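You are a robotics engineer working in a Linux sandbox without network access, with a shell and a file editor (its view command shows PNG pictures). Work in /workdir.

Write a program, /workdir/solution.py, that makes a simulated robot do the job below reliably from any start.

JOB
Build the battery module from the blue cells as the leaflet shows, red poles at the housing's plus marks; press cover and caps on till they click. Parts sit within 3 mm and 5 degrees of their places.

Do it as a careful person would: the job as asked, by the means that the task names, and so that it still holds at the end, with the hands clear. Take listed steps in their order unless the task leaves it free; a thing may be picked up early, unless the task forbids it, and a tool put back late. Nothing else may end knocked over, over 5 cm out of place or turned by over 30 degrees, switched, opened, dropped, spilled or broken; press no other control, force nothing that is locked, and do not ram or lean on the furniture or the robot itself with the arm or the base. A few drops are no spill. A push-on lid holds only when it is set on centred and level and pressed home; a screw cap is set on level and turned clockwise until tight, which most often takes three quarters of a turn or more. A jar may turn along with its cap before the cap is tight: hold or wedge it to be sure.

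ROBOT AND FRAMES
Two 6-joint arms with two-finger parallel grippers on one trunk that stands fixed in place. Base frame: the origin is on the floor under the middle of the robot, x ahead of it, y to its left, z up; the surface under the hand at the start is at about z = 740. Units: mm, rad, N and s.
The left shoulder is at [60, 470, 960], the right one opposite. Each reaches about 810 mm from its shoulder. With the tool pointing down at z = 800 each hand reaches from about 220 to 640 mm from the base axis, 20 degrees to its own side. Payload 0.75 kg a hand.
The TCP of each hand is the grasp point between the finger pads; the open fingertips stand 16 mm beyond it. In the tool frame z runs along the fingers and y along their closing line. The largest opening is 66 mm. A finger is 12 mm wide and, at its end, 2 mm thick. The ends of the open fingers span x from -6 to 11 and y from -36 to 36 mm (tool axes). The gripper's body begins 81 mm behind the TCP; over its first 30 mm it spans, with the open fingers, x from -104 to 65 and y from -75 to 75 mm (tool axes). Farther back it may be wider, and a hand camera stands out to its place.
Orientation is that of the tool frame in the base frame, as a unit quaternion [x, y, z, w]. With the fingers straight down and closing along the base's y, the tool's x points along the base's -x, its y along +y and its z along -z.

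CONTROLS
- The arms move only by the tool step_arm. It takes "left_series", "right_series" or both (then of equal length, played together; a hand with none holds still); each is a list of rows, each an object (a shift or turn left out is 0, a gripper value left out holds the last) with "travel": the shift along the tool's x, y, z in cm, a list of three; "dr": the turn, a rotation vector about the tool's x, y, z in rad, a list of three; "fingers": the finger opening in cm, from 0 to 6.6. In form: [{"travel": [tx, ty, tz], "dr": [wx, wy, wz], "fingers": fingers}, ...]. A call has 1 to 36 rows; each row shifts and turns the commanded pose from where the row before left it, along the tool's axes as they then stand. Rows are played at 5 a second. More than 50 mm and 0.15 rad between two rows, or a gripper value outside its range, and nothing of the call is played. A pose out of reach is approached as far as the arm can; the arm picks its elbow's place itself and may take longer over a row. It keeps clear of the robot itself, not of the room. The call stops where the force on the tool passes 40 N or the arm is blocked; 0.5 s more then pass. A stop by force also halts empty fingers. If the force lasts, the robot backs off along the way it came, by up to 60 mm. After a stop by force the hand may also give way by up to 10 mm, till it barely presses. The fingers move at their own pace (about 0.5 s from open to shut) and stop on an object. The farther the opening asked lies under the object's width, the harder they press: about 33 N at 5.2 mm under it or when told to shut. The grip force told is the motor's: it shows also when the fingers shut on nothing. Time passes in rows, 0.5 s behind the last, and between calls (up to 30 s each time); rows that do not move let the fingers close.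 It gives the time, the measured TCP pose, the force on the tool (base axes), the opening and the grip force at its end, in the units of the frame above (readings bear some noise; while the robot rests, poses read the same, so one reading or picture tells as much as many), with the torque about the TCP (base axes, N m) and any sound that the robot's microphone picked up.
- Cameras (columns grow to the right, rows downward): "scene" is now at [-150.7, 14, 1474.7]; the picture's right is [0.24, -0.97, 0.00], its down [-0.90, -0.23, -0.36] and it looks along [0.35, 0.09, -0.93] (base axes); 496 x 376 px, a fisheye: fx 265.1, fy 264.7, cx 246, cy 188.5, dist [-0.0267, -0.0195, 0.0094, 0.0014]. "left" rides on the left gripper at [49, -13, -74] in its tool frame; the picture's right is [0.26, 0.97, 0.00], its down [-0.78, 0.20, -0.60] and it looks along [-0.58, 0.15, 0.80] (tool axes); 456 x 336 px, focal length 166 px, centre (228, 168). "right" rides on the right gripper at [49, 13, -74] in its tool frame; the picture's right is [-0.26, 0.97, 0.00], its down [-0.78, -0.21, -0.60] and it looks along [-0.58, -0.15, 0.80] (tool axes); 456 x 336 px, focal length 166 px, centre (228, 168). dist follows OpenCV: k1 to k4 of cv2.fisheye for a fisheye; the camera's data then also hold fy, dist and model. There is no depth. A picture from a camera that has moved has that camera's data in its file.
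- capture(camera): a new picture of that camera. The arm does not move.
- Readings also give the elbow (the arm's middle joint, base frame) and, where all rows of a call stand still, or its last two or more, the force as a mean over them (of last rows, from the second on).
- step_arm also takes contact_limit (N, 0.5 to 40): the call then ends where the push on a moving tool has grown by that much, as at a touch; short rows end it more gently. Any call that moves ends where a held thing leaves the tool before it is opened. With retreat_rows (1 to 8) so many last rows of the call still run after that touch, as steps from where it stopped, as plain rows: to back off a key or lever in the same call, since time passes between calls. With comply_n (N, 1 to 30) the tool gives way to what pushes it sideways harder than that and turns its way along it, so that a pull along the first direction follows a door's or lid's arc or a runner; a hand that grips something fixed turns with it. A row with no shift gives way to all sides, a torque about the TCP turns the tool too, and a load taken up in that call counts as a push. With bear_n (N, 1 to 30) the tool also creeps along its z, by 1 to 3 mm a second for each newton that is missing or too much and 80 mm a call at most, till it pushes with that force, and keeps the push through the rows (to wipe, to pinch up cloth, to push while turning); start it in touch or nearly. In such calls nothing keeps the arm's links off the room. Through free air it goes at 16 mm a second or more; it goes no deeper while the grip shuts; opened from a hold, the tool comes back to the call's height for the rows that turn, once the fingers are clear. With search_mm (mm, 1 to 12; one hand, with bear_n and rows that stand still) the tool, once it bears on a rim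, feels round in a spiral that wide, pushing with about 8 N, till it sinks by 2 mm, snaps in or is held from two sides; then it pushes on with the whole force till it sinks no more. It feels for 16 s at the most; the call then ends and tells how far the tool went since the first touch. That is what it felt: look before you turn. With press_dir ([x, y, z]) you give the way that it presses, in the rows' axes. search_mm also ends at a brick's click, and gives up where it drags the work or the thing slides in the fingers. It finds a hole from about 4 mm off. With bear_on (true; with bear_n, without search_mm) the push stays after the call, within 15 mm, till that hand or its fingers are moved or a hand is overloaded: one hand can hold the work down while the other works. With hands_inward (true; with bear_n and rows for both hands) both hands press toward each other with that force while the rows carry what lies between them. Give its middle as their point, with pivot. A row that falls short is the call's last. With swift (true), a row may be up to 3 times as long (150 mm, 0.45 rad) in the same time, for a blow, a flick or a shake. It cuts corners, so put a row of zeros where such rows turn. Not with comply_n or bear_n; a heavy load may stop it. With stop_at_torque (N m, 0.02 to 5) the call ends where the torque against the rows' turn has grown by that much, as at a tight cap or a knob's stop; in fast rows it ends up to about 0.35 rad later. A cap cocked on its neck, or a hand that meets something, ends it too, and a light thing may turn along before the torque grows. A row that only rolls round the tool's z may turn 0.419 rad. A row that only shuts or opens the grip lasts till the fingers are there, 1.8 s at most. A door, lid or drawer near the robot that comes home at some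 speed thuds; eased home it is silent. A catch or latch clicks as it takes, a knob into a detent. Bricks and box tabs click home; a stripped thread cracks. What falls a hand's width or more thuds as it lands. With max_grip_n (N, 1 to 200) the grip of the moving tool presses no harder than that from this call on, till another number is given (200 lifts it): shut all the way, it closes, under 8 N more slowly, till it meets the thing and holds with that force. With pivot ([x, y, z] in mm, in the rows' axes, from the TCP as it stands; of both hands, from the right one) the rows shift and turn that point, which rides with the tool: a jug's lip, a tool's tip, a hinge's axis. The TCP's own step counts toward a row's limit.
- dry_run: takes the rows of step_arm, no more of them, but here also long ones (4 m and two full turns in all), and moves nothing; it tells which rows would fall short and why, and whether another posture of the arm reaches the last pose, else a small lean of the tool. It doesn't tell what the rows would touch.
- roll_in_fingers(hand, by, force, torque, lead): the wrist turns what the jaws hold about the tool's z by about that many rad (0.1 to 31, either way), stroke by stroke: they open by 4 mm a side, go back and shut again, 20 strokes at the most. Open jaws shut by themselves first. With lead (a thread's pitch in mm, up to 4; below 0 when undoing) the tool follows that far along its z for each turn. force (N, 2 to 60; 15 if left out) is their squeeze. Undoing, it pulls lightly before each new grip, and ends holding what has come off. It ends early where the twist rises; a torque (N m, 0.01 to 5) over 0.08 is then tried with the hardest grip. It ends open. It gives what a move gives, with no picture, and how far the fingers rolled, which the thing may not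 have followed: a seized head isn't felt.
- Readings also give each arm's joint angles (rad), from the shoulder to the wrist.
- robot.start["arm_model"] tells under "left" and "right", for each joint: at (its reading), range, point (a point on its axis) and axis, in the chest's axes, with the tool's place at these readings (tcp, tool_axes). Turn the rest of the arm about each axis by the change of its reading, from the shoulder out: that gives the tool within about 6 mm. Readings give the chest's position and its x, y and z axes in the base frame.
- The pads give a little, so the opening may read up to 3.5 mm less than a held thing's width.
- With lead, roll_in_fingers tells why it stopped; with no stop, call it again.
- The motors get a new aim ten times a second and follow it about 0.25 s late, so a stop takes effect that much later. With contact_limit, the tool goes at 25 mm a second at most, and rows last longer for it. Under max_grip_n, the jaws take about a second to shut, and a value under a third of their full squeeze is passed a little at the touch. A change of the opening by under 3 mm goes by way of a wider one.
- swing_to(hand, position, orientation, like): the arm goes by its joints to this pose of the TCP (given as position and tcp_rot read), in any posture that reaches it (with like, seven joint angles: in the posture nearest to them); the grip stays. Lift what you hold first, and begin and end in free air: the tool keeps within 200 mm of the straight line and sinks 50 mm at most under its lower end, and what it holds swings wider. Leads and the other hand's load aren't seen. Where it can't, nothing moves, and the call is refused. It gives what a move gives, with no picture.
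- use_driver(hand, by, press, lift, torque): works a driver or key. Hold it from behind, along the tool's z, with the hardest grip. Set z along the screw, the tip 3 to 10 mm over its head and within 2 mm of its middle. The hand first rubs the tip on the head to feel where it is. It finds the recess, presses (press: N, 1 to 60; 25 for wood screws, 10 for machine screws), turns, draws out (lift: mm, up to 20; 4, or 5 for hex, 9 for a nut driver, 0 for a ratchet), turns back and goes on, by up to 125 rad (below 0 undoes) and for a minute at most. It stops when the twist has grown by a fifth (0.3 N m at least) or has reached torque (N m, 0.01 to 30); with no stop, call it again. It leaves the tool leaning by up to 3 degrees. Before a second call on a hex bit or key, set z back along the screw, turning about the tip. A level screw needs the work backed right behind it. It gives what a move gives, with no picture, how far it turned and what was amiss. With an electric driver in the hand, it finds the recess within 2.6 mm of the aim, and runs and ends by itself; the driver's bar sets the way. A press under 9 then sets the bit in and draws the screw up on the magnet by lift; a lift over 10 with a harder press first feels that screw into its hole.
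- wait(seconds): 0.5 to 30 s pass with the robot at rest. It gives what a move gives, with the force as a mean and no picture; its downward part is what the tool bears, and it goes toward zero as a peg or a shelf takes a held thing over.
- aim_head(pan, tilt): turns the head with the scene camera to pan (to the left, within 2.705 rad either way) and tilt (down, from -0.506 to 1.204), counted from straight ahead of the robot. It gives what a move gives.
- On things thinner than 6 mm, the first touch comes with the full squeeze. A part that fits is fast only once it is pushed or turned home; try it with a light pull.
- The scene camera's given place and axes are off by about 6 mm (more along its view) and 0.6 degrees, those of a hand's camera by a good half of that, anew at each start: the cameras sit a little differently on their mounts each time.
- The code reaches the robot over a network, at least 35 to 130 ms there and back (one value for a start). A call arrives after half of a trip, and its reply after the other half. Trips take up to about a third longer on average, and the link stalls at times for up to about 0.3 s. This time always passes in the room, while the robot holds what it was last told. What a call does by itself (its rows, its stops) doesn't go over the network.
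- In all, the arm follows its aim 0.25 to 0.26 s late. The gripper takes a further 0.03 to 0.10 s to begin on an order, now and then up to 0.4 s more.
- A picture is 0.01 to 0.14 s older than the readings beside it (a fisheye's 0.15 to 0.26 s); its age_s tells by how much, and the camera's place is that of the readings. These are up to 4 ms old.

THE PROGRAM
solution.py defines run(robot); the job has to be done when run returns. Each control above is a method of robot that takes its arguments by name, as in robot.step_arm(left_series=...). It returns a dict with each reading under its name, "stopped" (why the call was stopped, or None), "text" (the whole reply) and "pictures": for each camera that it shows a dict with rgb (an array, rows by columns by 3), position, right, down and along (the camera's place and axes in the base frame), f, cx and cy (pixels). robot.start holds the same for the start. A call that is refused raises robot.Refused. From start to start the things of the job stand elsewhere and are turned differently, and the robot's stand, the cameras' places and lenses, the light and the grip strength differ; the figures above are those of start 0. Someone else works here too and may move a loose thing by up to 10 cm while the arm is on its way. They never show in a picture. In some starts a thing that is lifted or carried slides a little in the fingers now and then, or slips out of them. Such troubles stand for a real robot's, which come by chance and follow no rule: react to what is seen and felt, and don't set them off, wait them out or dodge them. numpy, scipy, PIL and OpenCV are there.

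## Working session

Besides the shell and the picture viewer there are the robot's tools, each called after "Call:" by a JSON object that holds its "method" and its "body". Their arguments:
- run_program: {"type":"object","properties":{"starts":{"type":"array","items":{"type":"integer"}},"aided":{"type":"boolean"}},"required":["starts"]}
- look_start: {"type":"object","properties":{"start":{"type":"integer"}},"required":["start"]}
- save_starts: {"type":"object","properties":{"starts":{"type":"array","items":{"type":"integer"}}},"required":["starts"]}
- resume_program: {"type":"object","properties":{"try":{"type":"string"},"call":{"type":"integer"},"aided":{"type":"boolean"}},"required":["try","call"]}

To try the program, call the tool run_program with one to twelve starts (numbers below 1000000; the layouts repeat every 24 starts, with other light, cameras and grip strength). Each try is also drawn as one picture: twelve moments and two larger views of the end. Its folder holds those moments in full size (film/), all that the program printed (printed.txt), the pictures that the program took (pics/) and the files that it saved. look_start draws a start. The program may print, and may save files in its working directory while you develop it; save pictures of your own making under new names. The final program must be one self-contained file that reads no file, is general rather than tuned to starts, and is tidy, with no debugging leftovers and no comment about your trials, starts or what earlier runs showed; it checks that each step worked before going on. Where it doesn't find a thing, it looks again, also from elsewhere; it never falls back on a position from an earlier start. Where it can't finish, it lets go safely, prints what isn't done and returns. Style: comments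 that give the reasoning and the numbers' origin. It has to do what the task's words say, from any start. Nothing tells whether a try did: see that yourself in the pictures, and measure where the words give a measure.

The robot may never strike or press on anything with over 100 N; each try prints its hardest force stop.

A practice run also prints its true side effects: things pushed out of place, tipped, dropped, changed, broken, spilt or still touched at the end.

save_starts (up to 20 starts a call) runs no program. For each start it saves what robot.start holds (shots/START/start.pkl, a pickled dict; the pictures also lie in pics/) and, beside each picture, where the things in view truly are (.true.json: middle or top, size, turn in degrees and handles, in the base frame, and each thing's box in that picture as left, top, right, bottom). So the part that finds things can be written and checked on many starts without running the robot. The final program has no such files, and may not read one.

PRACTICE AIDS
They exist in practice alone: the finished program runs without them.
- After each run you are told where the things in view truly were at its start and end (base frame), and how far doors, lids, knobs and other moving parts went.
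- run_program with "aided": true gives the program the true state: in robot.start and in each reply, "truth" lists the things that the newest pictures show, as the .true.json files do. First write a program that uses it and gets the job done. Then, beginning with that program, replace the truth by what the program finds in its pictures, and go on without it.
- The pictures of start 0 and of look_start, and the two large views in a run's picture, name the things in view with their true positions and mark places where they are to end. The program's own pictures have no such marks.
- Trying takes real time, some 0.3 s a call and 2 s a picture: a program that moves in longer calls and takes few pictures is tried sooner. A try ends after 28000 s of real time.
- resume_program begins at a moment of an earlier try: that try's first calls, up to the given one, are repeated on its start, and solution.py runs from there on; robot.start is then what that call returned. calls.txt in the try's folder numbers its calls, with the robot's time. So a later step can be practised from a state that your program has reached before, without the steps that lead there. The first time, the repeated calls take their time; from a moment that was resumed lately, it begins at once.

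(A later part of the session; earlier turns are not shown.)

```bash
cd /workdir; wc -l src/*.py
```

```text
   151 src/a_geometry.py
   239 src/b_shapes.py
   255 src/c_pictures.py
   549 src/d_world.py
   265 src/e_plans.py
   205 src/f_arms.py
   455 src/g_job.py
  2119 total
```

```bash
cd /workdir; cat src/e_plans.py
```

```text
# ------------------------------------------------------------------------------------------------------------- planning

TIP = np.array([3.5, 0, 16.3])      # midway between the fingertips, in the tool's axes
HOVER = 45.0                        # a grasp is looked at from this far above, and a part is lifted as far
EASY = 4.0                          # costs up to here leave ample room and reach
HOPELESS = 100.0                    # costs from here on mean too little room or reach
DARING = 150.0                      # up to here it is only the margins that are used up: worth a try if all else fails
STOP_COST = 3.0                     # what putting a part down on the way is worth avoiding
LAST_RESORT = 25.0                  # the cost of putting it down anywhere, in the hope that it then lies better

# The outline of the hand, from the task's figures and from pictures of it.
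BODY = np.vstack([grid((-17, 0, 17), np.linspace(-75, 75, 13), (-73, -98)),      # the bar that the fingers slide on
                  grid((45, 63), (-24, 0, 24), (-73, -92)),                      # the two cameras
                  grid(np.linspace(-118, -40, 7), np.linspace(-22, 22, 4), [-92]), grid((-72, -118), both(22), [-137]),
                  disc(0, 0, 35, (-135, -160, -185, -210, -235), 8)])            # the wrist


def finger_points(backs, gaps):
    """Points on the fingers, so far back from their tips; they taper toward the tips."""
    back, across, outer, sign, gap = grid(backs, (-1, 0, 1), (0, 1), both(1), gaps).T
    thickness = np.where(outer, np.minimum(2.5 + 0.44 * back, 26), 0.1 * back)
    width = np.interp(back, (0, 62, 70, 88), (5.5, 29, 22, 20))
    return np.c_[TIP[0] + across * width, sign * (gap / 2 + thickness), TIP[2] - back]


def hand_points(*gaps):
    return np.vstack([finger_points((0, 4, 8, 13, 19, 26, 34, 43, 53, 62, 78), gaps), BODY]).astype(np.float32)


@dataclass(eq=False)
class Grasps:
    """Grasps of one width. Rough ones hold a part well enough to move it on the mat, but not to build it in."""
    poses: np.ndarray           # of the tool, in the part's axes
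    costs: np.ndarray
    width: float
    opening: float
    rough: bool = False

    def only(self, chosen):
        return replace(self, poses=self.poses[chosen], costs=self.costs[chosen])


def pinches(tips, yaws, leans, width, opening, cost=0.0, rolls=(0,), rough=False):
    """Grasps with the fingertips at given points of the part, the hand leaning about the closing line.

    A leaning or rolled hand dips one corner of its fingertips, so it is set higher by as much. The more it leans, the
    farther it reaches past the point, or it would hold a small part by the very edge of its pads.
    """
    index, yaw, lean, roll = grid(range(len(tips)), yaws, np.union1d(leans, np.negative(leans)), rolls).T
    tips = np.array(tips, float)[index.astype(int)]
    tips[:, 2] += 5 * np.abs(np.sin(lean * DEG)) + width / 2 * np.abs(np.sin(roll * DEG))
    poses = (shift(tips) @ turn(Z, yaw * DEG) @ shift(np.outer(-4 * np.sin(lean * DEG), X)) @ turn(X, roll * DEG)
             @ turn(Y, lean * DEG) @ DOWN @ shift(-TIP))
    return Grasps(poses, cost + (lean / 40) ** 2 + (tips[:, 0] / 50) ** 2 + (roll / 12) ** 2, width, opening, rough)


LEANS = (0, 12, 22, 30, 38, 45, 55, 65)
OVERREACH = 5.0         # the thin carrier is held this far up the fingers if it can be, so that it may slide a little
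OVERTURNED = (135, 145, 160, 180)
SKEW = np.add.outer((0, 180), (-14, -7, 0, 7, 14)).ravel()
ACROSS_STRAP = pinches([(0, 0, 1.5)], (0, 180), LEANS, 12.8, 22)
ALONG_STRAP = pinches([(0, 0, 3.5)], (90, 270), LEANS, 8.6, 15, 0.7)    # the tall end studs leave no room for this one
CAP_GRASPS = [pinches([(0, 0, 6)], range(0, 360, 20), LEANS[::2], 15.5, 26)]
GRASPS = {CELL: [pinches([(0, 0, 71)], (0, 180), LEANS + (75,), 56, 66),
                 pinches([(-5, 0, 79), (5, 0, 79)], (0, 180), LEANS, 56, 66, 1.5),
                 pinches([(0, 0, 71)], (90, 270), LEANS[:6], 25, 36, 4),      # hides from the camera how the cell tilts
                 pinches(grid([0], [0], (25, 45, 65)), SKEW, range(0, 180, 10), 57, 66, 3, (-14, -7, 0, 7, 14), True)],
          CARRIER: [pinches(grid((-30, 0, 30), [0], [-OVERREACH]), (0, 180), LEANS[:4], 58.4, 66),
                    pinches(grid((-60, -30, 0, 30, 60), [0], [0.8]), (0, 180), LEANS[:4], 58.4, 66, 2),
                    pinches(grid(range(-90, 91, 15), [0], [0.8]), SKEW, LEANS[:6], 59, 66, 3, rough=True),
                    pinches(grid(range(-60, 61, 30), [0], [5]), SKEW, OVERTURNED, 59, 66, rough=True)],
          COVER: [pinches(grid((-50, -25, 0, 25, 50), [0], [4]), (0, 180), LEANS[:5], 58.2, 66),
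                  pinches(grid(range(-60, 61, 15), [0], [4]), SKEW, LEANS[:6], 59, 66, 3, (-7, 0, 7), True),
                  pinches(grid(range(-60, 61, 30), [0], [9]), SKEW, OVERTURNED, 59, 66, rough=True)],
          COPPER_STRAP: [ACROSS_STRAP, ALONG_STRAP], SILVER_STRAP: [ACROSS_STRAP, replace(ALONG_STRAP, rough=True)],
          RED_CAP: CAP_GRASPS, BLACK_CAP: CAP_GRASPS}
FROM_ANY_SIDE = pinches([(0, 0, 0)], range(0, 360, 6), range(0, 61, 3), 15, 25, 3, np.linspace(-27, 27, 9), True)


def passes(part, grasps):
    """Whether the open fingers of each grasp come down past the part itself with 2 mm to spare."""
    fingertips = apply(part.pose @ grasps.poses, finger_points((0, 4, 8, 13), [grasps.opening]))
    return (Relief([part]).height(fingertips, 2) < fingertips[..., 2] + 1).all(1)


def rough_grasps(part):
    """A small part can be pinched however it lies, wherever the fingers pass it; a standing one also by its very top."""
    heights = apply(part.pose, part.kind.shape.corners)[:, 2]
    low, costs = np.full(len(FROM_ANY_SIDE.poses), heights.min() + 3.3), FROM_ANY_SIDE.costs
    high = heights.max() - 3.5 - FROM_ANY_SIDE.width * np.abs(FROM_ANY_SIDE.poses[:, 2, 1])     # for the upper finger
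    tools = np.vstack([shift(np.outer(level, Z) + part.middle * (1, 1, 0)) @ FROM_ANY_SIDE.poses for level in (low, high)])
    grasps = replace(FROM_ANY_SIDE, poses=inv(part.pose) @ tools, costs=np.r_[costs, costs + 6])
    return grasps.only(passes(part, grasps) & np.r_[low < high + 1.5, (high > low + 1.5) & (abs(part.pose[2, 2]) > 0.9)])


def effort(world, relief, side, grasps, poses, lift=HOVER):
    """The cost of holding a part by each grasp (rows) at each pose (columns), with room to rise from there."""
    tools = (poses @ grasps.poses[:, None]).reshape(-1, 4, 4)
    hard = np.maximum(strain(world.joints(side, tools)), strain(world.joints(side, shift(lift * Z) @ tools)))
    hard += 10 * ramp(np.abs(tools[:, 2, 1]), 0.4, 1)       # one finger much above the other can't pass the part
    points = hand_points(grasps.width, grasps.opening)
    back = TIP[2] - points[:, 2]                            # farther back the points are sparser and less well known
    needed, wanted = 0.04 * back - 1, 5 + 0.15 * back
    worst, mean = np.ones((2, len(tools)))
    reached = np.flatnonzero(hard < 1.3)
    for batch in np.array_split(reached, len(reached) // 1000 + 1):
        room = relief.clearance(apply(tools[batch].astype(np.float32), points))
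        tight = np.clip((wanted - room) / (wanted - needed), 0, 2)
        worst[batch], mean[batch] = tight.max(1), (tight ** 2).mean(1)
    beyond = np.maximum(hard, worst)
    costs = 2 * hard ** 2 + 8 * worst ** 6 + 10 * mean + HOPELESS * beyond * (beyond >= 1)
    for mishap in world.mishaps:        # within about 30 mm and 40 degrees of one, something else is tried first
        alike = ramp(np.linalg.norm((tools - mishap)[:, :3] * (30, 30, 30, 1), axis=(1, 2)), 40, 15)
        costs += (5 + 0.1 * costs) * alike
    return costs.reshape(len(grasps.poses), len(poses)) + grasps.costs[:, None] / 2


def fall_risk(world, kind, poses):
    """From 0 to 1, how near a part that slips out at these poses comes to falling off the table.

    It tumbles aside by about a third of its fall, a long one farther.
    """
    middles = apply(poses, kind.shape.middle[None])[:, 0]
    scatter = 0.35 * (middles[:, 2] - TABLE) + 0.3 * kind.shape.radius + 10
    return np.exp(-0.5 * (world.inset(middles).clip(0) / scatter) ** 2)


def free_places(world, relief, kind, count, tilt=0):
    """Random poses, tilted by up to so many degrees, in which a part could be put down with 8 mm to spare all round."""
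    rests = np.array([kind.rests[k] for k in ((0, 0, 1, 2) if kind is CELL else (0,))] * count)[:count]
    random, middle = world.rng.uniform, world.housing.middle[1]
    yaws, spins = random(0, 2 * np.pi, (2, count))
    drop = 10 * (tilt > 0)      # a part that is held askew may have the fingertips under it
    places = random((200, middle - 450, TABLE), (650, middle + 450, TABLE + drop), (count, 3))
    poses = kind.resting(turn(X, random(0, tilt * DEG, count)) @ turn(Z, spins) @ rests, places, yaws)
    spots = apply(poses, kind.shape.spots[::6])
    free = ((world.inset(spots) > 12) & (relief.height(spots, 8) == TABLE)).all(1)
    return poses[free & (world.inset(places) > 50)]


@dataclass
class Leg:
    """One pick and one place: in the module (home), at a stop on the mat, or else wherever there is room."""
    cost: float
    part: Thing
    side: str
    grasp: Grasps
    home: bool
    stop: np.ndarray = None


def ways_to_pick(world, part, *without):
    """Hands with their grasps, and the cost of picking the part up by each grasp if the other things named were gone."""
    relief, holds, costs = world.relief(part, *without), [], []

    def offer(grasps):
        snug = 10 * ~passes(part, grasps) if grasps.rough else 0
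        for side in SIDES:
            efforts = effort(world, relief, side, grasps, part.pose[None])[:, 0] + snug
            best = np.argsort(efforts)[:8 if grasps.rough else None]    # of the many rough grasps, a few will do
            holds.append((side, grasps.only(best)))
            costs.extend(efforts[best])

    for grasps in GRASPS[part.kind]:
        offer(grasps)
    if part.kind in SMALL and min(costs) > EASY:
        offer(rough_grasps(part))
    spots = apply(part.pose, part.kind.shape.spots)
    buried = np.mean(relief.height(spots) > spots[:, 2].max() + 1)
    return holds, np.array(costs) + 30 * buried


def in_the_way(world, part):
    """A loose neighbour without which the part would be much easier to pick up, if there is one."""
    def distance(thing):
        return np.linalg.norm(thing.middle - part.middle)

    cost = ways_to_pick(world, part)[1].min()
    near = sorted((thing for thing in world.things if thing.kind in PARTS and not thing.built_in and thing is not part
                   and distance(thing) < 170 and cost > LAST_RESORT / 2), key=distance)
    for count, thing in enumerate(near, 1):
        if ways_to_pick(world, part, *near[:count])[1].min() < cost - 10:
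            return thing
    return None


def plan(world, part, goals, lift, later=None, stops=(1500, 6000)):
    """The first leg of the cheapest way to bring a part to one of the goals, trying so many stops on the mat.

    With later, the relief as it will be when the part's turn comes, the leg only takes it to a better place to wait.
    """
    relief = world.relief(part)
    holds, picks = ways_to_pick(world, part)
    rows = [(side, grasps.only([k])) for side, grasps in holds for k in range(len(grasps.poses))]

    def table(relief, poses, rise=HOVER):
        return np.vstack([effort(world, relief, side, grasps, poses, rise) for side, grasps in holds])

    home = table(relief, goals, lift).min(1) + [HOPELESS * grasp.rough for _, grasp in rows]
    onward, via = np.full(len(rows), LAST_RESORT) if later else np.minimum(home, LAST_RESORT), [None] * len(rows)
    for count, enough in zip(stops, (STOP_COST + EASY, LAST_RESORT)):
        if (picks + onward).min() < enough:
            break
        places = free_places(world, later or relief, part.kind, count)
        at_stop = table(later or relief, places) + 2 * fall_risk(world, part.kind, shift(HOVER * Z) @ places)
        for _ in range(3):
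            through = at_stop + (at_stop + np.minimum(home, onward)[:, None]).min(0) + STOP_COST
            for row in np.flatnonzero(through.min(1, initial=np.inf) < onward):
                onward[row], via[row] = through[row].min(), places[through[row].argmin()]
    costs = np.where(picks < DARING, picks + onward, np.inf)
    row = costs.argmin()
    return Leg(costs[row], part, *rows[row], onward[row] == home[row], via[row])


def route(world, side, start, end, gaps, held):
    """Joint angles from one posture to another, on which the hand, with these gaps, and what it holds pass freely.

    Either end may be raised first. A held part also tries detours that keep it low and away from the table's edge.
    """
    relief, points = world.relief(), hand_points(*gaps)
    if held:
        points = np.vstack([points, apply(held.pose, held.kind.shape.spots[::4])]).astype(np.float32)

    def raised(joints):
        """The tool straight above, leaning outward as far as the arm's reach demands."""
        tool = world.tool(side, joints)
        axis = unit(np.cross(tool[:3, 3] - SHOULDER[side], Z))
        postures = [joints]
        for height in (40, 80, 130, 190):
            options = world.joints(side, shift(tool[:3, 3] + height * Z) @ turn(axis, np.arange(0, 50, 4) * DEG)
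                                   @ frame(tool[:3, :3]))
            usable = (strain(options) < 0.9) & (np.abs(options - postures[-1]).max(1) < 1.2)
            if usable.any():
                postures.append(options[usable.argmax()])
        return postures

    def detours(count):
        """Random postures round the straight way; the tool's turn may be ahead of its travel or behind."""
        turned, travelled = world.rng.uniform(0, 1, (2, count, 1))
        between, (first, last) = start + turned * (end - start), world.tool(side, np.array([start, end]))[:, :3, 3]
        places = first + travelled * (last - first) + world.rng.normal(0, (50, 50, 30), (count, 3))
        postures = world.joints(side, frame(world.tool(side, between)[:, :3, :3], places))
        return postures[(strain(postures) < 0.8) & (np.abs(postures - between).max(1) < 1)]

    def through(postures):
        return np.vstack([postures[0]] + [np.linspace(a, b, int(np.abs(b - a).max() / 0.04) + 2)[1:]
                                          for a, b in zip(postures, postures[1:])])

    def cost(path):
        tools = world.tool(side, path)
        room = relief.clearance(apply(tools.astype(np.float32), points)).min(1)
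        costs = 0.02 + ramp(room, 30, 0) ** 2 + 12 * ramp(room, 18, 0) ** 2 + 20 * (room < 0)
        if held:
            poses = tools @ held.pose
            costs += 0.4 * fall_risk(world, held.kind, poses) + (poses[:, 2, 3] - TABLE) / 5000
        return costs.sum()

    ups, downs = ([postures[:count + 1] for count in range(len(postures))] for postures in (raised(start), raised(end)))
    ways = [up + down[::-1] for up, down in product(ups, downs)]
    for posture in detours(150) if held else ():
        up, down = (ends[world.rng.integers(min(len(ends), 2))] for ends in (ups, downs))
        ways.append(up + [posture] + down[::-1])
    return min(map(through, ways), key=cost)
```

```bash
cd /workdir; cat src/g_job.py
```

```text
# ------------------------------------------------------------------------------------------------------------- the job

def hand_pose(side, x, y, z, yaw, lean):
    """A pose given for the left hand, mirrored for the right one."""
    sign = 1 if side == "left" else -1
    return shift((x, sign * y, z)) @ turn(Z, sign * yaw * DEG) @ turn(Y, -lean * DEG) @ DOWN


PARKED = (220, 560, 1080, 30, 0)
# Views that between them show the whole mat from two sides or more, and turn every joint so that its zero can be told.
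TOUR = ((370, 140, 980, -15, 8), (330, 110, 970, -125, -5), (470, 250, 980, -90, 10), (520, 110, 980, -50, 28),
        (600, 230, 1020, -15, 22), (560, 330, 1020, 110, -8), (540, 450, 1020, 0, 0), (350, 400, 990, 20, -12),
        (300, 300, 990, -140, -15))
FINGERTIPS = TIP + grid([0], both(10), [0])
VIEWS = pinches([(0, 0, 0)], range(0, 360, 30), (0, 15, 30, 45), 66, 66)
VIEWS.poses = VIEWS.poses @ shift((40, 0, -170))    # from there the spot shows well clear of the fingers
CAPS = (RED_CAP, BLACK_CAP)
PRESSED = (COVER,) + CAPS
RUN_UP = 15.0           # joints stick in short moves, so a part is lined up while it comes down this far


@dataclass(eq=False)
class Step:
    """One part of the leaflet, at its place in the housing's axes."""
    kind: Kind
    place: tuple
    yaws: tuple                 # degrees; all of these are right
    entry: float                # how far above its place it first meets the module
    part: Thing = None

    @property
    def lift(self):
        return 112 if self.kind is CELL else self.entry + RUN_UP    # a cell has to pass over the studs of the others

    @property
    def marks(self):
        """The points by which the part's place is judged."""
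        return self.kind.studs if self.kind is CELL else self.kind.holes


def leaflet():
    """Cells 1, 3 and 5 red pole forward, 2, 4 and 6 the other way; the straps then join all six in a row."""
    steps = [Step(CELL, (SLOTS[slot], 0, FLOOR), (180 * (slot % 2),), 45) for slot in (0, 2, 4, 1, 3, 5)]
    steps.append(Step(CARRIER, (0, 0, 94), (0,), 11))
    steps += [Step(COPPER_STRAP, (x, POLE, 98.7), (0, 180), 6.5) for x in (-60, 0, 60)]
    steps += [Step(COPPER_STRAP, (x, -POLE, 98.7), (0, 180), 6.5) for x in both(30)]
    steps += [Step(SILVER_STRAP, (x, -POLE, 98.7), (0, 180), 13.5) for x in both(90)]
    steps.append(Step(COVER, (0, 0, 98), (0, 180), 10))
    return steps + [Step(kind, (x, -POLE, 100.7), tuple(range(0, 360, 20)), 11.5)
                    for kind, x in zip(CAPS, both(END_STUD))]


def squared(kind, pose):
    """A part's pose in the tool once the jaws have shut: they turn its nearest pair of faces flat against them."""
    closing = pose[1, :3]
    faces = np.eye(3)[np.abs(closing).argmax()]
    if kind in CAPS and not faces[2]:
        faces = unit(closing * (1, 1, 0))
    normal = pose[:3, :3] @ faces * np.sign(faces @ closing)
    pose = shift(TIP) @ twist(np.r_[0, 0, 0, unit(np.cross(normal, Y)) * np.arccos(min(normal[1], 1))]) @ shift(-TIP) @ pose
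    return shift(-apply(pose, kind.shape.middle[None])[0, 1] * Y) @ pose


class Job:
    def __init__(self, robot):
        self.robot, self.world, self.palette = robot, World(), Palette()
        self.arms = {side: Arm(robot, self.world, side) for side in SIDES}
        self.steps = leaflet()
        self.lost = []          # kinds of parts that went astray, each with the spot where it was last known

    # ---- looking

    def park(self, side):
        arm, pose = self.arms[side], hand_pose(side, *PARKED)
        if np.abs(arm.off(pose, FINGERTIPS)).max() > 40:
            arm.travel(pose)

    def use(self, side):
        """Only one arm is over the table at a time."""
        self.park(SIDES[side == "left"])
        return self.arms[side]

    def overview(self):
        for side in SIDES:
            self.park(side)
        picture = Picture("scene", self.robot.capture(camera="scene")["pictures"]["scene"], self.palette, None)
        self.world.place_camera(picture)
        return picture

    def tour(self, variety=0):
        """Pictures from all views of the TOUR, each turned at random by up to so many degrees."""
        for side in SIDES:
            arm = self.use(side)
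            for view in TOUR:
                poses = hand_pose(side, *view) @ turn(Z, self.world.rng.uniform(-variety, variety, 3) * DEG)
                arm.travel(poses[strain(self.world.joints(side, poses)).argmin()], 66)
                yield arm.capture()

    def look_round(self, spot):
        """Pictures of a spot from up to three sides, by the hand that gets there best."""
        relief, place = self.world.relief(), shift((*spot[:2], np.clip(spot[2], TABLE + 20, TABLE + 70)))
        costs = {side: effort(self.world, relief, side, VIEWS, place[None], 0).reshape(3, -1) for side in SIDES}
        side = min(SIDES, key=lambda side: np.minimum(costs[side].min(1), 20).sum())
        for poses, sector in zip(VIEWS.poses.reshape(3, -1, 4, 4), costs[side]):
            if sector.min() < HOPELESS:
                self.use(side).travel(place @ poses[sector.argmin()], 66)
                yield self.arms[side].capture()

    def observed(self, pictures):
        pictures = list(pictures)
        for picture in pictures:
            self.world.observe(picture)
        return pictures

    def find_missing(self, kinds, pictures, near=None):
        """Finds missing parts in the pictures. What these bear out only weakly is looked at from close by."""
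        world = self.world
        for _ in range(3):
            known = world.things.copy()
            world.find_parts(pictures, kinds, near=near, unusual=True)
            doubtful = [part for part in world.things if part not in known and world.presence(part, pictures) < 0.5]
            for part in doubtful:
                close = self.observed(self.look_round(part.middle))
                note("DOUBT", part.kind.name, part.middle, world.presence(part, pictures), world.presence(part, close))
                world.weed_out([part], close)
                pictures = pictures + close
            if all(part in world.things for part in doubtful):
                return

    def survey(self, pans):
        self.world.things.clear()
        self.robot.aim_head(pan=next(pans), tilt=0.85)
        picture = self.overview()
        self.world.find_station(picture)
        pictures = [picture, *self.tour()]
        self.world.take_stock(pictures)
        self.find_missing(PARTS, pictures)
        return True

    def search(self, kind, spot=None):
        """Looks for missing parts of a kind: round the spot where one was last, then over the whole mat."""
        pictures = []
        if spot is not None and self.world.missing(kind):
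            pictures = self.observed(self.look_round(spot))
            self.find_missing([kind], pictures, (spot, 150))
        if self.world.missing(kind):
            self.find_missing([kind], pictures + self.observed(self.tour(25)))

    def look(self, arm, part):
        """Measures a part, and all else in view, with the hand's camera. Returns whether the part is there."""
        return self.world.measure(part, arm.capture())

    def lose(self, part, spot, why, tries=1):
        self.world.things.remove(part)
        self.lost.append((part.kind, spot))
        raise Setback(f"the {part.kind.name} {why}", tries)

    # ---- where parts belong

    def places(self, step):
        """The poses at which a step's part may end, fitted to the studs as they truly stand."""
        housing, pose = self.world.housing.pose, shift(step.place)
        if step.kind is not CELL:
            studs = np.vstack([apply(inv(housing) @ done.part.pose, done.kind.studs)[:, :2]
                               for done in self.steps if done.part and done.kind.studs is not None] + [np.zeros(2)])
            holes = step.kind.holes[:, :2]
            misses = studs[None] - (holes + step.place[:2])[:, None]
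            misses = misses[np.arange(len(holes)), np.linalg.norm(misses, axis=2).argmin(1)]
            if np.abs(misses).max() < 6:
                rows = np.vstack([[(1, 0, -y), (0, 1, x)] for x, y in holes])
                x, y, yaw = np.linalg.lstsq(rows, misses.ravel(), rcond=None)[0]
                pose = pose @ shift((x, y, 0)) @ turn(Z, yaw)
        return housing @ pose @ turn(Z, np.array(step.yaws) * DEG)

    def goals(self, step):
        """Where the hand needs room: fingers that reach below the carrier may stop on the cells and let it drop."""
        return shift((OVERREACH + 3) * Z * (step.kind is CARRIER)) @ self.places(step)

    def misfit(self, step, pose):
        """Below 1 where a part at this pose sits in its place. One that rests on a stud or rim is 4 mm higher or more."""
        misses = np.abs(apply(pose, step.marks) - apply(self.places(step), step.marks)) / (3.5, 3.5, 3)
        return max(misses.max((1, 2)).min(), np.arccos(min(pose[2, 2], 1)) / (10 * DEG))

    def on_module(self, part):
        return (np.abs(apply(inv(self.world.housing.pose), part.middle[None])[0, :2]) < (125, 38)).all()

    # ---- handling

    def pick(self, leg):
        arm, part, grasp = self.use(leg.side), leg.part, leg.grasp.poses[0]
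        part.failed_picks += 1
        if part.failed_picks > 4:
            self.world.mirages.append(part.middle)
            self.lose(part, None, "may not be there at all")
        planned = part.pose @ grasp
        arm.travel(shift(HOVER * Z) @ planned, leg.grasp.opening)
        if not self.look(arm, part):
            self.lose(part, planned[:3, 3], "is not where it was")
        target = part.pose @ grasp
        if (np.abs(apply(target, FINGERTIPS) - apply(planned, FINGERTIPS)).max() > 7
                or strain(self.world.joints(arm.side, target)) > 1.3):
            raise Setback(f"the {part.kind.name} lies otherwise than was thought")
        try:
            self.take_hold(arm, leg, target)
        except Setback:
            self.world.mishaps.append(target)
            arm.grip(leg.grasp.opening)
            arm.rise(max(target[2, 3] + HOVER - arm.tool[2, 3], RUN_UP))
            raise
        part.pose, part.hand, arm.held = squared(part.kind, inv(arm.tool) @ part.pose), arm.side, part
        part.failed_picks, arm.opening = 0, min(max(leg.grasp.opening, arm.gap + 5), 66)
        self.world.doubt(part, spread((1, 0.5, 1), (1.5, 3, 1.5)))
        arm.rise(HOVER)
        self.check_hold(arm)
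        return arm

    def take_hold(self, arm, leg, target):
        """Lowers the open fingers round a part and shuts them."""
        part, allowance = leg.part, -0.7 * Z    # they had better graze the mat than miss the edge of a thin part
        for height in (HOVER - RUN_UP, RUN_UP, RUN_UP):
            arm.lower(shift(allowance) @ target, height, GENTLE)
            miss = arm.off(target, TIP[None])[0]
            if np.abs(miss[:2]).max() < 2.2 and miss[2] < (0.8 if part.kind is CARRIER else 2) or miss[2] > 20:
                break
            allowance = allowance - np.clip(miss, -4, 4) / 2
        # A rough grasp will do as long as the fingertips get past the part's top.
        spare = apply(part.pose, part.kind.shape.corners)[:, 2].max() - 3 - apply(target, TIP[None])[0, 2]
        if np.abs(miss[:2]).max() > 4.5 or miss[2] > max(4.5, spare * leg.grasp.rough):
            raise Setback(f"the fingers don't get down to the {part.kind.name}")
        arm.grip(0)
        if not 0.45 * leg.grasp.width < arm.gap < leg.grasp.width + (7.5 if leg.grasp.rough else 6):
            raise Setback(f"the fingers shut to {arm.gap:.1f} mm, not on the {part.kind.name}")

    def check_hold(self, arm):
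        """Measures anew how the part sits in the fingers, since it may slide at any time."""
        if arm.gap < 4 or not self.look(arm, arm.held):
            raise Setback(f"the {arm.held.kind.name} doesn't sit in the hand as it should")

    def holding(self, arm):
        return Grasps(inv(arm.held.pose)[None], np.zeros(1), arm.gap, arm.opening)

    def easiest(self, arm, poses, lift=HOVER):
        """Which of the poses the held part is best brought to, and at what cost."""
        costs = effort(self.world, self.world.relief(), arm.side, self.holding(arm), poses, lift)[0]
        return costs.argmin(), costs.min()

    def let_go(self, arm):
        """Opens the fingers, rises, and looks at the part where it stays."""
        part = arm.held
        part.pose, part.hand, arm.held = arm.tool @ part.pose, None, None
        self.world.doubt(part, spread(1, 1.5))
        arm.grip(arm.opening)
        arm.rise(HOVER)
        if not self.look(arm, part) and not any(self.world.measure(part, view) for view in self.look_round(part.middle)):
            self.lose(part, part.middle, "did not stay where it was put")

    def put_down(self, arm, stop=None):
        """Sets the held part on the mat: at the planned stop, or else as nearly upright as the hand can hold it."""
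        part = arm.held
        for tilt in (0, 20, 40, 60, 90, 180):
            if stop is None or self.easiest(arm, stop[None])[1] >= HOPELESS:
                stops = free_places(self.world, self.world.relief(), part.kind, 6000, tilt)
                stop = stops[self.easiest(arm, stops)[0]]
        arm.travel(shift(HOVER * Z) @ stop @ inv(part.pose))
        self.look(arm, part)
        arm.lower(shift(-Z) @ stop @ inv(part.pose), HOVER - RUN_UP, 2 * CREEP)
        self.let_go(arm)

    def build_in(self, arm, step):
        part = arm.held
        choice, cost = self.easiest(arm, self.goals(step), step.lift)
        if cost >= DARING:
            self.world.mishaps.append(self.places(step)[choice] @ inv(part.pose))
            raise Setback(f"the {part.kind.name} can't be built in as it is held")

        def drop():
            """Fingers that reach below the carrier stop on the cells; it falls the rest of the way."""
            tips = apply(inv(part.pose), finger_points([0], [arm.gap]))
            return max(0, -tips[:, 2].min()) if step.kind is CARRIER else 0

        def above(height):
            return shift((height + drop()) * Z) @ self.places(step)[choice] @ inv(part.pose)

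        def height():
            return arm.off(above(0), apply(part.pose, step.marks))[:, 2].mean()

        arm.travel(above(step.lift))
        if step.kind is CELL:
            self.check_hold(arm)
            arm.move(arm.line(above(step.lift - 6), above(step.entry + RUN_UP)))
        # A cell first goes only 12 mm into its slot: if it lands on the rim instead, it pushes with about 10 N.
        depth = step.entry - 12 if step.kind is CELL else -2
        arm.sounds = ""
        for attempt, sway in enumerate((0, 0, 2.5, -2.5, 0)):
            self.check_hold(arm)
            # Seen from above, a cell's tilt between the pads is vague, and its foot with it: both sides are tried.
            aside = shift(sway * np.cross(arm.tool[:3, 1], Z) * (step.kind is CELL))
            arm.lower(aside @ above(depth), step.entry + 3 - depth, CREEP)
            note("down", arm.off(above(max(depth, 0)), apply(part.pose, step.marks)).mean(0))
            if attempt and step.kind in SMALL + PRESSED and height() > 3 and "snap" not in arm.sounds:
                arm.feel_for_hole()
                note("searched", arm.off(above(max(depth, 0)), apply(part.pose, step.marks)).mean(0))
            if step.kind is CELL and height() < step.entry - 5:
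                arm.play(arm.line(above(-2)), GENTLE)
                if height() > 2.5:
                    arm.press(10)
                note("down", arm.off(above(0), apply(part.pose, step.marks)).mean(0))
            for force in (10, 18, 26) if step.kind in PRESSED else ():
                if "snap" not in arm.sounds and height() < step.entry - 3:
                    arm.press(force)
                    note("pressed", force, arm.off(above(0), apply(part.pose, step.marks)).mean(0))
            if "snap" in arm.sounds and step.kind in PRESSED:
                break
            self.check_hold(arm)
            misfit = self.misfit(step, shift(-drop() * Z) @ arm.tool @ part.pose)
            note("held misfit", misfit)
            # A cell or the carrier that is nearly down slides the rest of the way by its own weight.
            if step.kind not in PRESSED and misfit < {CELL: 2.6, CARRIER: 1.5}.get(step.kind, 1):
                break
            arm.rise(step.entry + RUN_UP - height())
        else:
            if step.kind in CAPS:       # both ends look alike, so it may well be upside down
                part.pose = part.pose @ shift(2 * step.kind.shape.middle) @ turn(X, np.pi)
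            raise Setback(f"the {part.kind.name} does not go into its place")
        self.let_go(arm)
        note("misfit", self.misfit(step, part.pose), untwist(inv(self.places(step)[choice]) @ part.pose)[:3])
        if self.misfit(step, part.pose) >= 1 and step.kind not in PRESSED:
            raise Setback(f"the {part.kind.name} does not sit in its place")
        self.accept(step, part)

    def accept(self, step, part):
        """Ticks a step off. That its part rests on the module tells the filter how level it is, and how high."""
        step.part, part.built_in = part, True
        if step.kind not in PRESSED:
            place = max(self.places(step), key=lambda place: place[:3, 0] @ part.pose[:3, 0])
            self.world.tie(part, self.world.housing, place, spread((1.5, 1.5, 0.4), (0.4, 0.4, 2)))

    def recover(self):
        """Brings the hands into a known state, empty and clear of everything, and finds what went astray."""
        for arm in self.arms.values():
            if arm.held and arm.gap < 4:
                self.world.things.remove(arm.held)
                self.lost.append((arm.held.kind, arm.tool[:3, 3] * (1, 1, 0)))
                arm.held = None
            if arm.held:
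                self.put_down(arm)
        while self.lost:
            self.search(*self.lost.pop())

    def attempt(self, action, *arguments, tries=20):
        """Repeats an action until it tells that it is through."""
        while tries > 0:
            try:
                self.recover()
                if action(*arguments):
                    return True
                tries -= 1
            except (Setback, ValueError) as setback:        # the latter: a fit or a plan with nothing to go by
                print("Setback:", setback)
                self.world.mishaps += [arm.tool for arm in self.arms.values()]
                tries -= getattr(setback, "tries", 1)
        return False

    # ---- the order of work

    def module(self):
        return [Thing(step.kind, self.places(step)[0], None) for step in self.steps]

    def move_aside(self, part, limit):
        """Puts a part where it can wait for its turn, unless that costs more than the limit. Returns whether it did."""
        step = next(step for step in self.steps if step.kind is part.kind and not step.part)
        later = Relief([thing for thing in self.world.things if thing is not part] + self.module())
        leg = plan(self.world, part, self.goals(step), step.lift, later)
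        note("ROOM", leg)
        if leg.cost < limit:
            self.put_down(self.pick(leg), leg.stop)
        return leg.cost < limit

    def clear_way(self, part):
        """Moves aside a neighbour that keeps the hand from a part. Returns whether it did."""
        neighbour = in_the_way(self.world, part)
        return neighbour is not None and self.move_aside(neighbour, HOPELESS)

    def make_room(self):
        """Moves a part that the finished module would shut in, while the housing is empty. Returns if none is left."""
        world = self.world
        staying = [thing for thing in world.things if thing.kind not in (CELL, CARRIER)]
        for part in (part for kind in (CARRIER, COVER) + SMALL for part in world.all_of(kind)):
            later = Relief([thing for thing in staying if thing is not part] + self.module())
            cost = min(effort(world, later, side, grasps, part.pose[None]).min()
                       for side in SIDES for grasps in GRASPS[part.kind] if not grasps.rough)
            limit = np.inf if cost >= HOPELESS else cost + 2 * STOP_COST + EASY
            if cost > 6 and (cost >= HOPELESS and self.clear_way(part) or self.move_aside(part, limit)):
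                return False
        return True

    def fell_into_place(self, step, part):
        """Whether a part that got out of the fingers sits right all the same, as pictures from several sides show."""
        if step.kind in PRESSED or self.misfit(step, part.pose) > 1.5:
            return False
        found = [self.world.measure(part, picture) for picture in self.look_round(part.middle)]
        return any(found) and self.misfit(step, part.pose) < 1

    def advance(self, step):
        """Takes a part one leg nearer to the step's place. Returns whether it is there."""
        def loose(kind=step.kind):
            return [part for part in self.world.all_of(kind) if not part.built_in]

        if not loose():
            self.search(step.kind)
        if not loose():
            for cover in loose(COVER) if step.kind in SMALL else ():    # the last thing left that could hide it
                self.move_aside(cover, HOPELESS)
            raise Setback(f"no {step.kind.name} is to be seen", 5)
        parts = [part for part in loose() if self.on_module(part)][:1] or loose()
        if self.fell_into_place(step, parts[0]):
            self.accept(step, parts[0])
            return True
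        goals = self.goals(step)
        part = min(parts, key=lambda part: plan(self.world, part, goals, step.lift, stops=()).cost)
        if self.clear_way(part):
            return False
        leg = plan(self.world, part, goals, step.lift)
        note("LEG", leg)
        if leg.cost == np.inf:
            self.lose(part, part.middle, "can't be reached", 3)
        arm = self.pick(leg)
        if leg.home:
            self.build_in(arm, step)
        else:
            self.put_down(arm, leg.stop)
        return step.part is not None

    def build(self):
        if not self.attempt(self.survey, iter((0.05, -0.2, 0.3)), tries=3):
            return
        self.attempt(self.make_room)
        for step in self.steps:
            if not self.attempt(self.advance, step):
                return

    def withdraw(self):
        for side in SIDES:
            self.park(side)
        return True


def run(robot):
    job = Job(robot)
    job.build()
    job.attempt(job.withdraw, tries=4)
    undone = [step.kind.name for step in job.steps if not step.part]
    print("Not done: " + ", ".join(undone) if undone else "The module is built.")
```

```bash
cd /workdir; cat src/f_arms.py
```

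```text
# ----------------------------------------------------------------------------------------------------------------- arms
# A joint comes to rest off its command: by SAG for each N m of weight, and short by its friction. Both were fitted to
# readings, with these masses (link, place, kg), and are added to the rows in advance.

MASSES = ((1, 0.7 * UPPER_ARM, 0.79), (2, 105 * Z, 0.32), (3, -45 * Z, 0.41), (4, 40 * Z, 0.115), (5, (-10, 0, 95), 0.65))
SAG = np.array([0, 2.8, 2.6, 15, 9.5, 0]) / 1000
FRICTION = np.array([4.7, 4.4, 5.3, 1, 1, 4.6]) / 1000
LOAD_FRICTION = np.array([0, 1.1, 0.45, 2.5, 1.5, 0]) / 1000
SCATTER = spread(0.8, 0.13)         # every call's aim is off by about this, anew each time
UNSURE = spread(10, 1.5)            # how well the command is known after the robot has changed it by itself
BRISK, GENTLE, CREEP = 30.0, 14.0, 4.0      # mm a row; 300 mm count as 1 rad


def torques(joints, load):
    frames, total = chain(joints), np.zeros(joints.shape)
    for last, place, mass in MASSES + ((5, HAND * Z, load),):
        centre = apply(frames[last], np.array([place], float))[..., 0, :]
        for joint in range(last + 1):
            moment = np.cross(centre - frames[joint][..., :3, 3], -9.81e-3 * mass * Z)
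            total[..., joint] += (frames[joint][..., :3, :3] @ AXES[joint] * moment).sum(-1)
    return total


def eased(length):
    """Stations along a way of so many full rows, with a soft start and a softer end."""
    for count in range(1, 99):
        speeds = np.minimum(1, np.minimum(np.arange(1, count + 1) / 2.5, np.arange(count, 0, -1) / 4))
        if speeds.sum() >= length:
            return np.cumsum(speeds) * length / speeds.sum()


def row_lengths(joints):
    """The tool's steps from each posture to the next, and their sizes in mm."""
    tools = chain(joints)[-1]
    steps = untwist(inv(tools[:-1]) @ tools[1:])
    return steps, np.maximum(np.linalg.norm(steps[:, :3], axis=1), 300 * np.linalg.norm(steps[:, 3:], axis=1))


class Arm:
    """Moves one arm in true poses: the world's estimate of its errors and its sag and friction are allowed for.

    Rows only add to the robot's command, which can't be read. So the command (aim, as joint angles) and the strength of
    the friction are estimated by a small Kalman filter from where free moves end.
    """

    def __init__(self, robot, world, side):
        self.robot, self.world, self.side = robot, world, side
        self.reply, self.palette = robot.start, Palette()
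        self.held, self.opening, self.sounds = None, 66, ""
        self.friction, self.covariance = 1.0, np.diag([0] * 6 + [0.15 ** 2])
        self.aim, self.ways = self.command(self.joints, 0), np.zeros(6)
        self.doubt_aim(spread(2, 0.4))

    @property
    def joints(self):
        return read_joints(self.reply, self.side)

    @property
    def tool(self):
        return self.world.tool(self.side, self.joints)

    @property
    def gap(self):
        return self.reply[self.side + "_finger_gap"]

    # ---- the command

    def yielding(self, joints, push=0):
        """The sag and the friction of each joint, in rad, while the tool pushes down with so many N."""
        weight = torques(joints, (self.held.kind.mass if self.held else 0) - push / 9.81)
        return SAG * weight, FRICTION + LOAD_FRICTION * np.abs(weight)

    def command(self, joints, ways, push=0):
        """What to command for the joints to arrive at these angles, each coming from the given way (-1 to 1)."""
        sag, friction = self.yielding(joints, push)
        return joints - sag + ways * self.friction * friction

    def doubt_aim(self, doubt):
        carry = adjoint(chain(self.aim)[-1]) * doubt
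        self.covariance[:6, :6] += carry @ carry.T

    def learn(self, miss, moved):
        """One update of the filter after a free move. Returns whether the miss can be put down to the command."""
        to_joints = np.linalg.inv(jacobian(self.aim))
        rows = np.c_[to_joints @ adjoint(inv(chain(self.aim)[-1])), -self.ways * self.yielding(self.joints)[1]]
        # A joint that hardly moved may stick anywhere within its friction, and so tells only of a miss beyond that.
        noise = np.where(np.abs(miss) > 0.015, 0.009, 0.02)
        noise[(np.abs(self.ways) > 0.99) & (np.abs(moved) > 0.01)] = 0.0015
        total = rows @ self.covariance @ rows.T + (to_joints * SCATTER ** 2) @ to_joints.T + np.diag(noise ** 2)
        if miss @ np.linalg.solve(total, miss) > 60:
            self.doubt_aim(UNSURE)
            return False
        gain = self.covariance @ rows.T @ np.linalg.inv(total)
        change = gain @ miss
        self.aim, self.friction = self.aim + rows[:, :6] @ change[:6], self.friction + change[6]
        self.covariance = self.covariance - gain @ rows @ self.covariance
        self.doubt_aim(spread(0.08, 0.01))
        return True

    def call(self, rows, **options):
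        try:
            self.reply = self.robot.step_arm(**{self.side + "_series": rows}, **options)
        except self.robot.Refused as refusal:
            raise Setback(f"a move was refused: {refusal}") from refusal
        self.sounds += str(self.reply.get("heard", ""))
        if self.reply["stopped"] or options:
            self.aim = self.command(self.joints, 0, options.get("bear_n", 0))
            self.doubt_aim(UNSURE)
        return self.reply["stopped"]

    def send(self, aims, opening=None):
        """Plays a series of commands, split up where a row would be too long. Returns why it was stopped, if it was."""
        aims = np.vstack([self.aim, aims])
        while (long := np.flatnonzero(row_lengths(aims)[1] > 42)).size:
            aims = np.insert(aims, long + 1, (aims[long] + aims[long + 1]) / 2, 0)
        steps = row_lengths(aims)[0]
        for first in range(0, len(steps), 35):
            rows = [{"travel": (step[:3] / 10).tolist(), "dr": step[3:].tolist()} for step in steps[first:first + 35]]
            if opening is not None:
                rows[0]["fingers"] = opening / 10
            if stopped := self.call(rows + [{}]):
                return stopped
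            self.aim = aims[first + len(rows)]
        return None

    def play(self, path, pace, opening=None):
        """Follows joint angles. Returns why it was stopped, if it was."""
        path = np.vstack([self.joints, path])
        marks = np.r_[0, np.cumsum(row_lengths(path)[1] / pace + 1e-9)]
        calls = int(marks[-1] / 30) + 1
        for number in range(calls):
            stations = number * marks[-1] / calls + eased(marks[-1] / calls)
            targets = np.array([np.interp(stations, marks, angles) for angles in path.T]).T
            # A joint that has less than 1.5 mrad to go is left in the middle of its friction, where it stays put.
            ways = [np.zeros(6)]
            for change in np.diff(targets, axis=0, prepend=self.joints[None]):
                ways.append(np.clip(ways[-1] + change / 0.0015, -1, 1))
            self.ways = ways[-1]
            if stopped := self.send(self.command(targets, np.array(ways[1:])), opening):
                return stopped
        return None

    # ---- moves

    def line(self, *poses):
        """Joint angles that take the tool straight from each pose to the next."""
        shares = np.arange(1, 13) / 12
        return np.vstack([self.world.joints(self.side, start @ twist(np.outer(shares, untwist(inv(start) @ end))))
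                          for start, end in zip((self.tool,) + poses, poses)])

    def off(self, pose, points):
        """How far points that ride on the tool are from where this pose of it would have them."""
        return apply(self.tool, points) - apply(pose, points)

    def move(self, path, pace=GENTLE, opening=None):
        """A move through free air."""
        def missed():
            return np.abs(self.off(self.world.tool(self.side, path[-1]), TIP[None])).max()

        start = self.joints
        stopped = self.play(path, pace, opening)
        for _ in range(2):
            if stopped or not self.learn(self.joints - path[-1], self.joints - start) or missed() < 6:
                break
            start = self.joints
            stopped = self.play(path[-1:], GENTLE)
        if stopped or missed() > 9:
            raise Setback(stopped or f"something is in the way of the {self.side} hand")

    def travel(self, pose, opening=None):
        gaps = self.gap, self.gap if opening is None else opening
        path = route(self.world, self.side, self.joints, self.world.joints(self.side, pose), gaps, self.held)
        self.move(path[1:], BRISK, opening)

    def rise(self, height):
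        self.move(self.line(shift(height * Z) @ self.tool))

    def lower(self, pose, height, pace):
        """Comes straight down onto a pose from that height, having made up for any sideways error above it.

        The arm gives by about 1 mm for each N, so a touch on the way is gentle.
        """
        if stopped := self.play(self.line(shift(height * Z) @ pose, pose), pace):
            raise Setback(stopped)

    def press(self, force):
        """Pushes straight down and eases off again, by commanding the sag that such a force would cause."""
        pushes = force * np.r_[np.linspace(0.1, 1, 8), 1, 1, np.linspace(0.8, 0, 5)]
        if stopped := self.send([self.command(self.joints, self.ways * (push > 0), push) for push in pushes]):
            raise Setback(stopped)

    def feel_for_hole(self):
        self.call([{}], bear_n=8, search_mm=4, press_dir=(-self.tool[2, :3]).tolist())

    def grip(self, opening):
        self.call([{"fingers": opening / 10}, {}])

    def capture(self):
        reply = self.robot.capture(camera=self.side)
        self.sounds += str(reply.get("heard", ""))
        picture = Picture(self.side, reply["pictures"][self.side], self.palette, self.reply)
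        self.world.place_camera(picture)
        return picture
```

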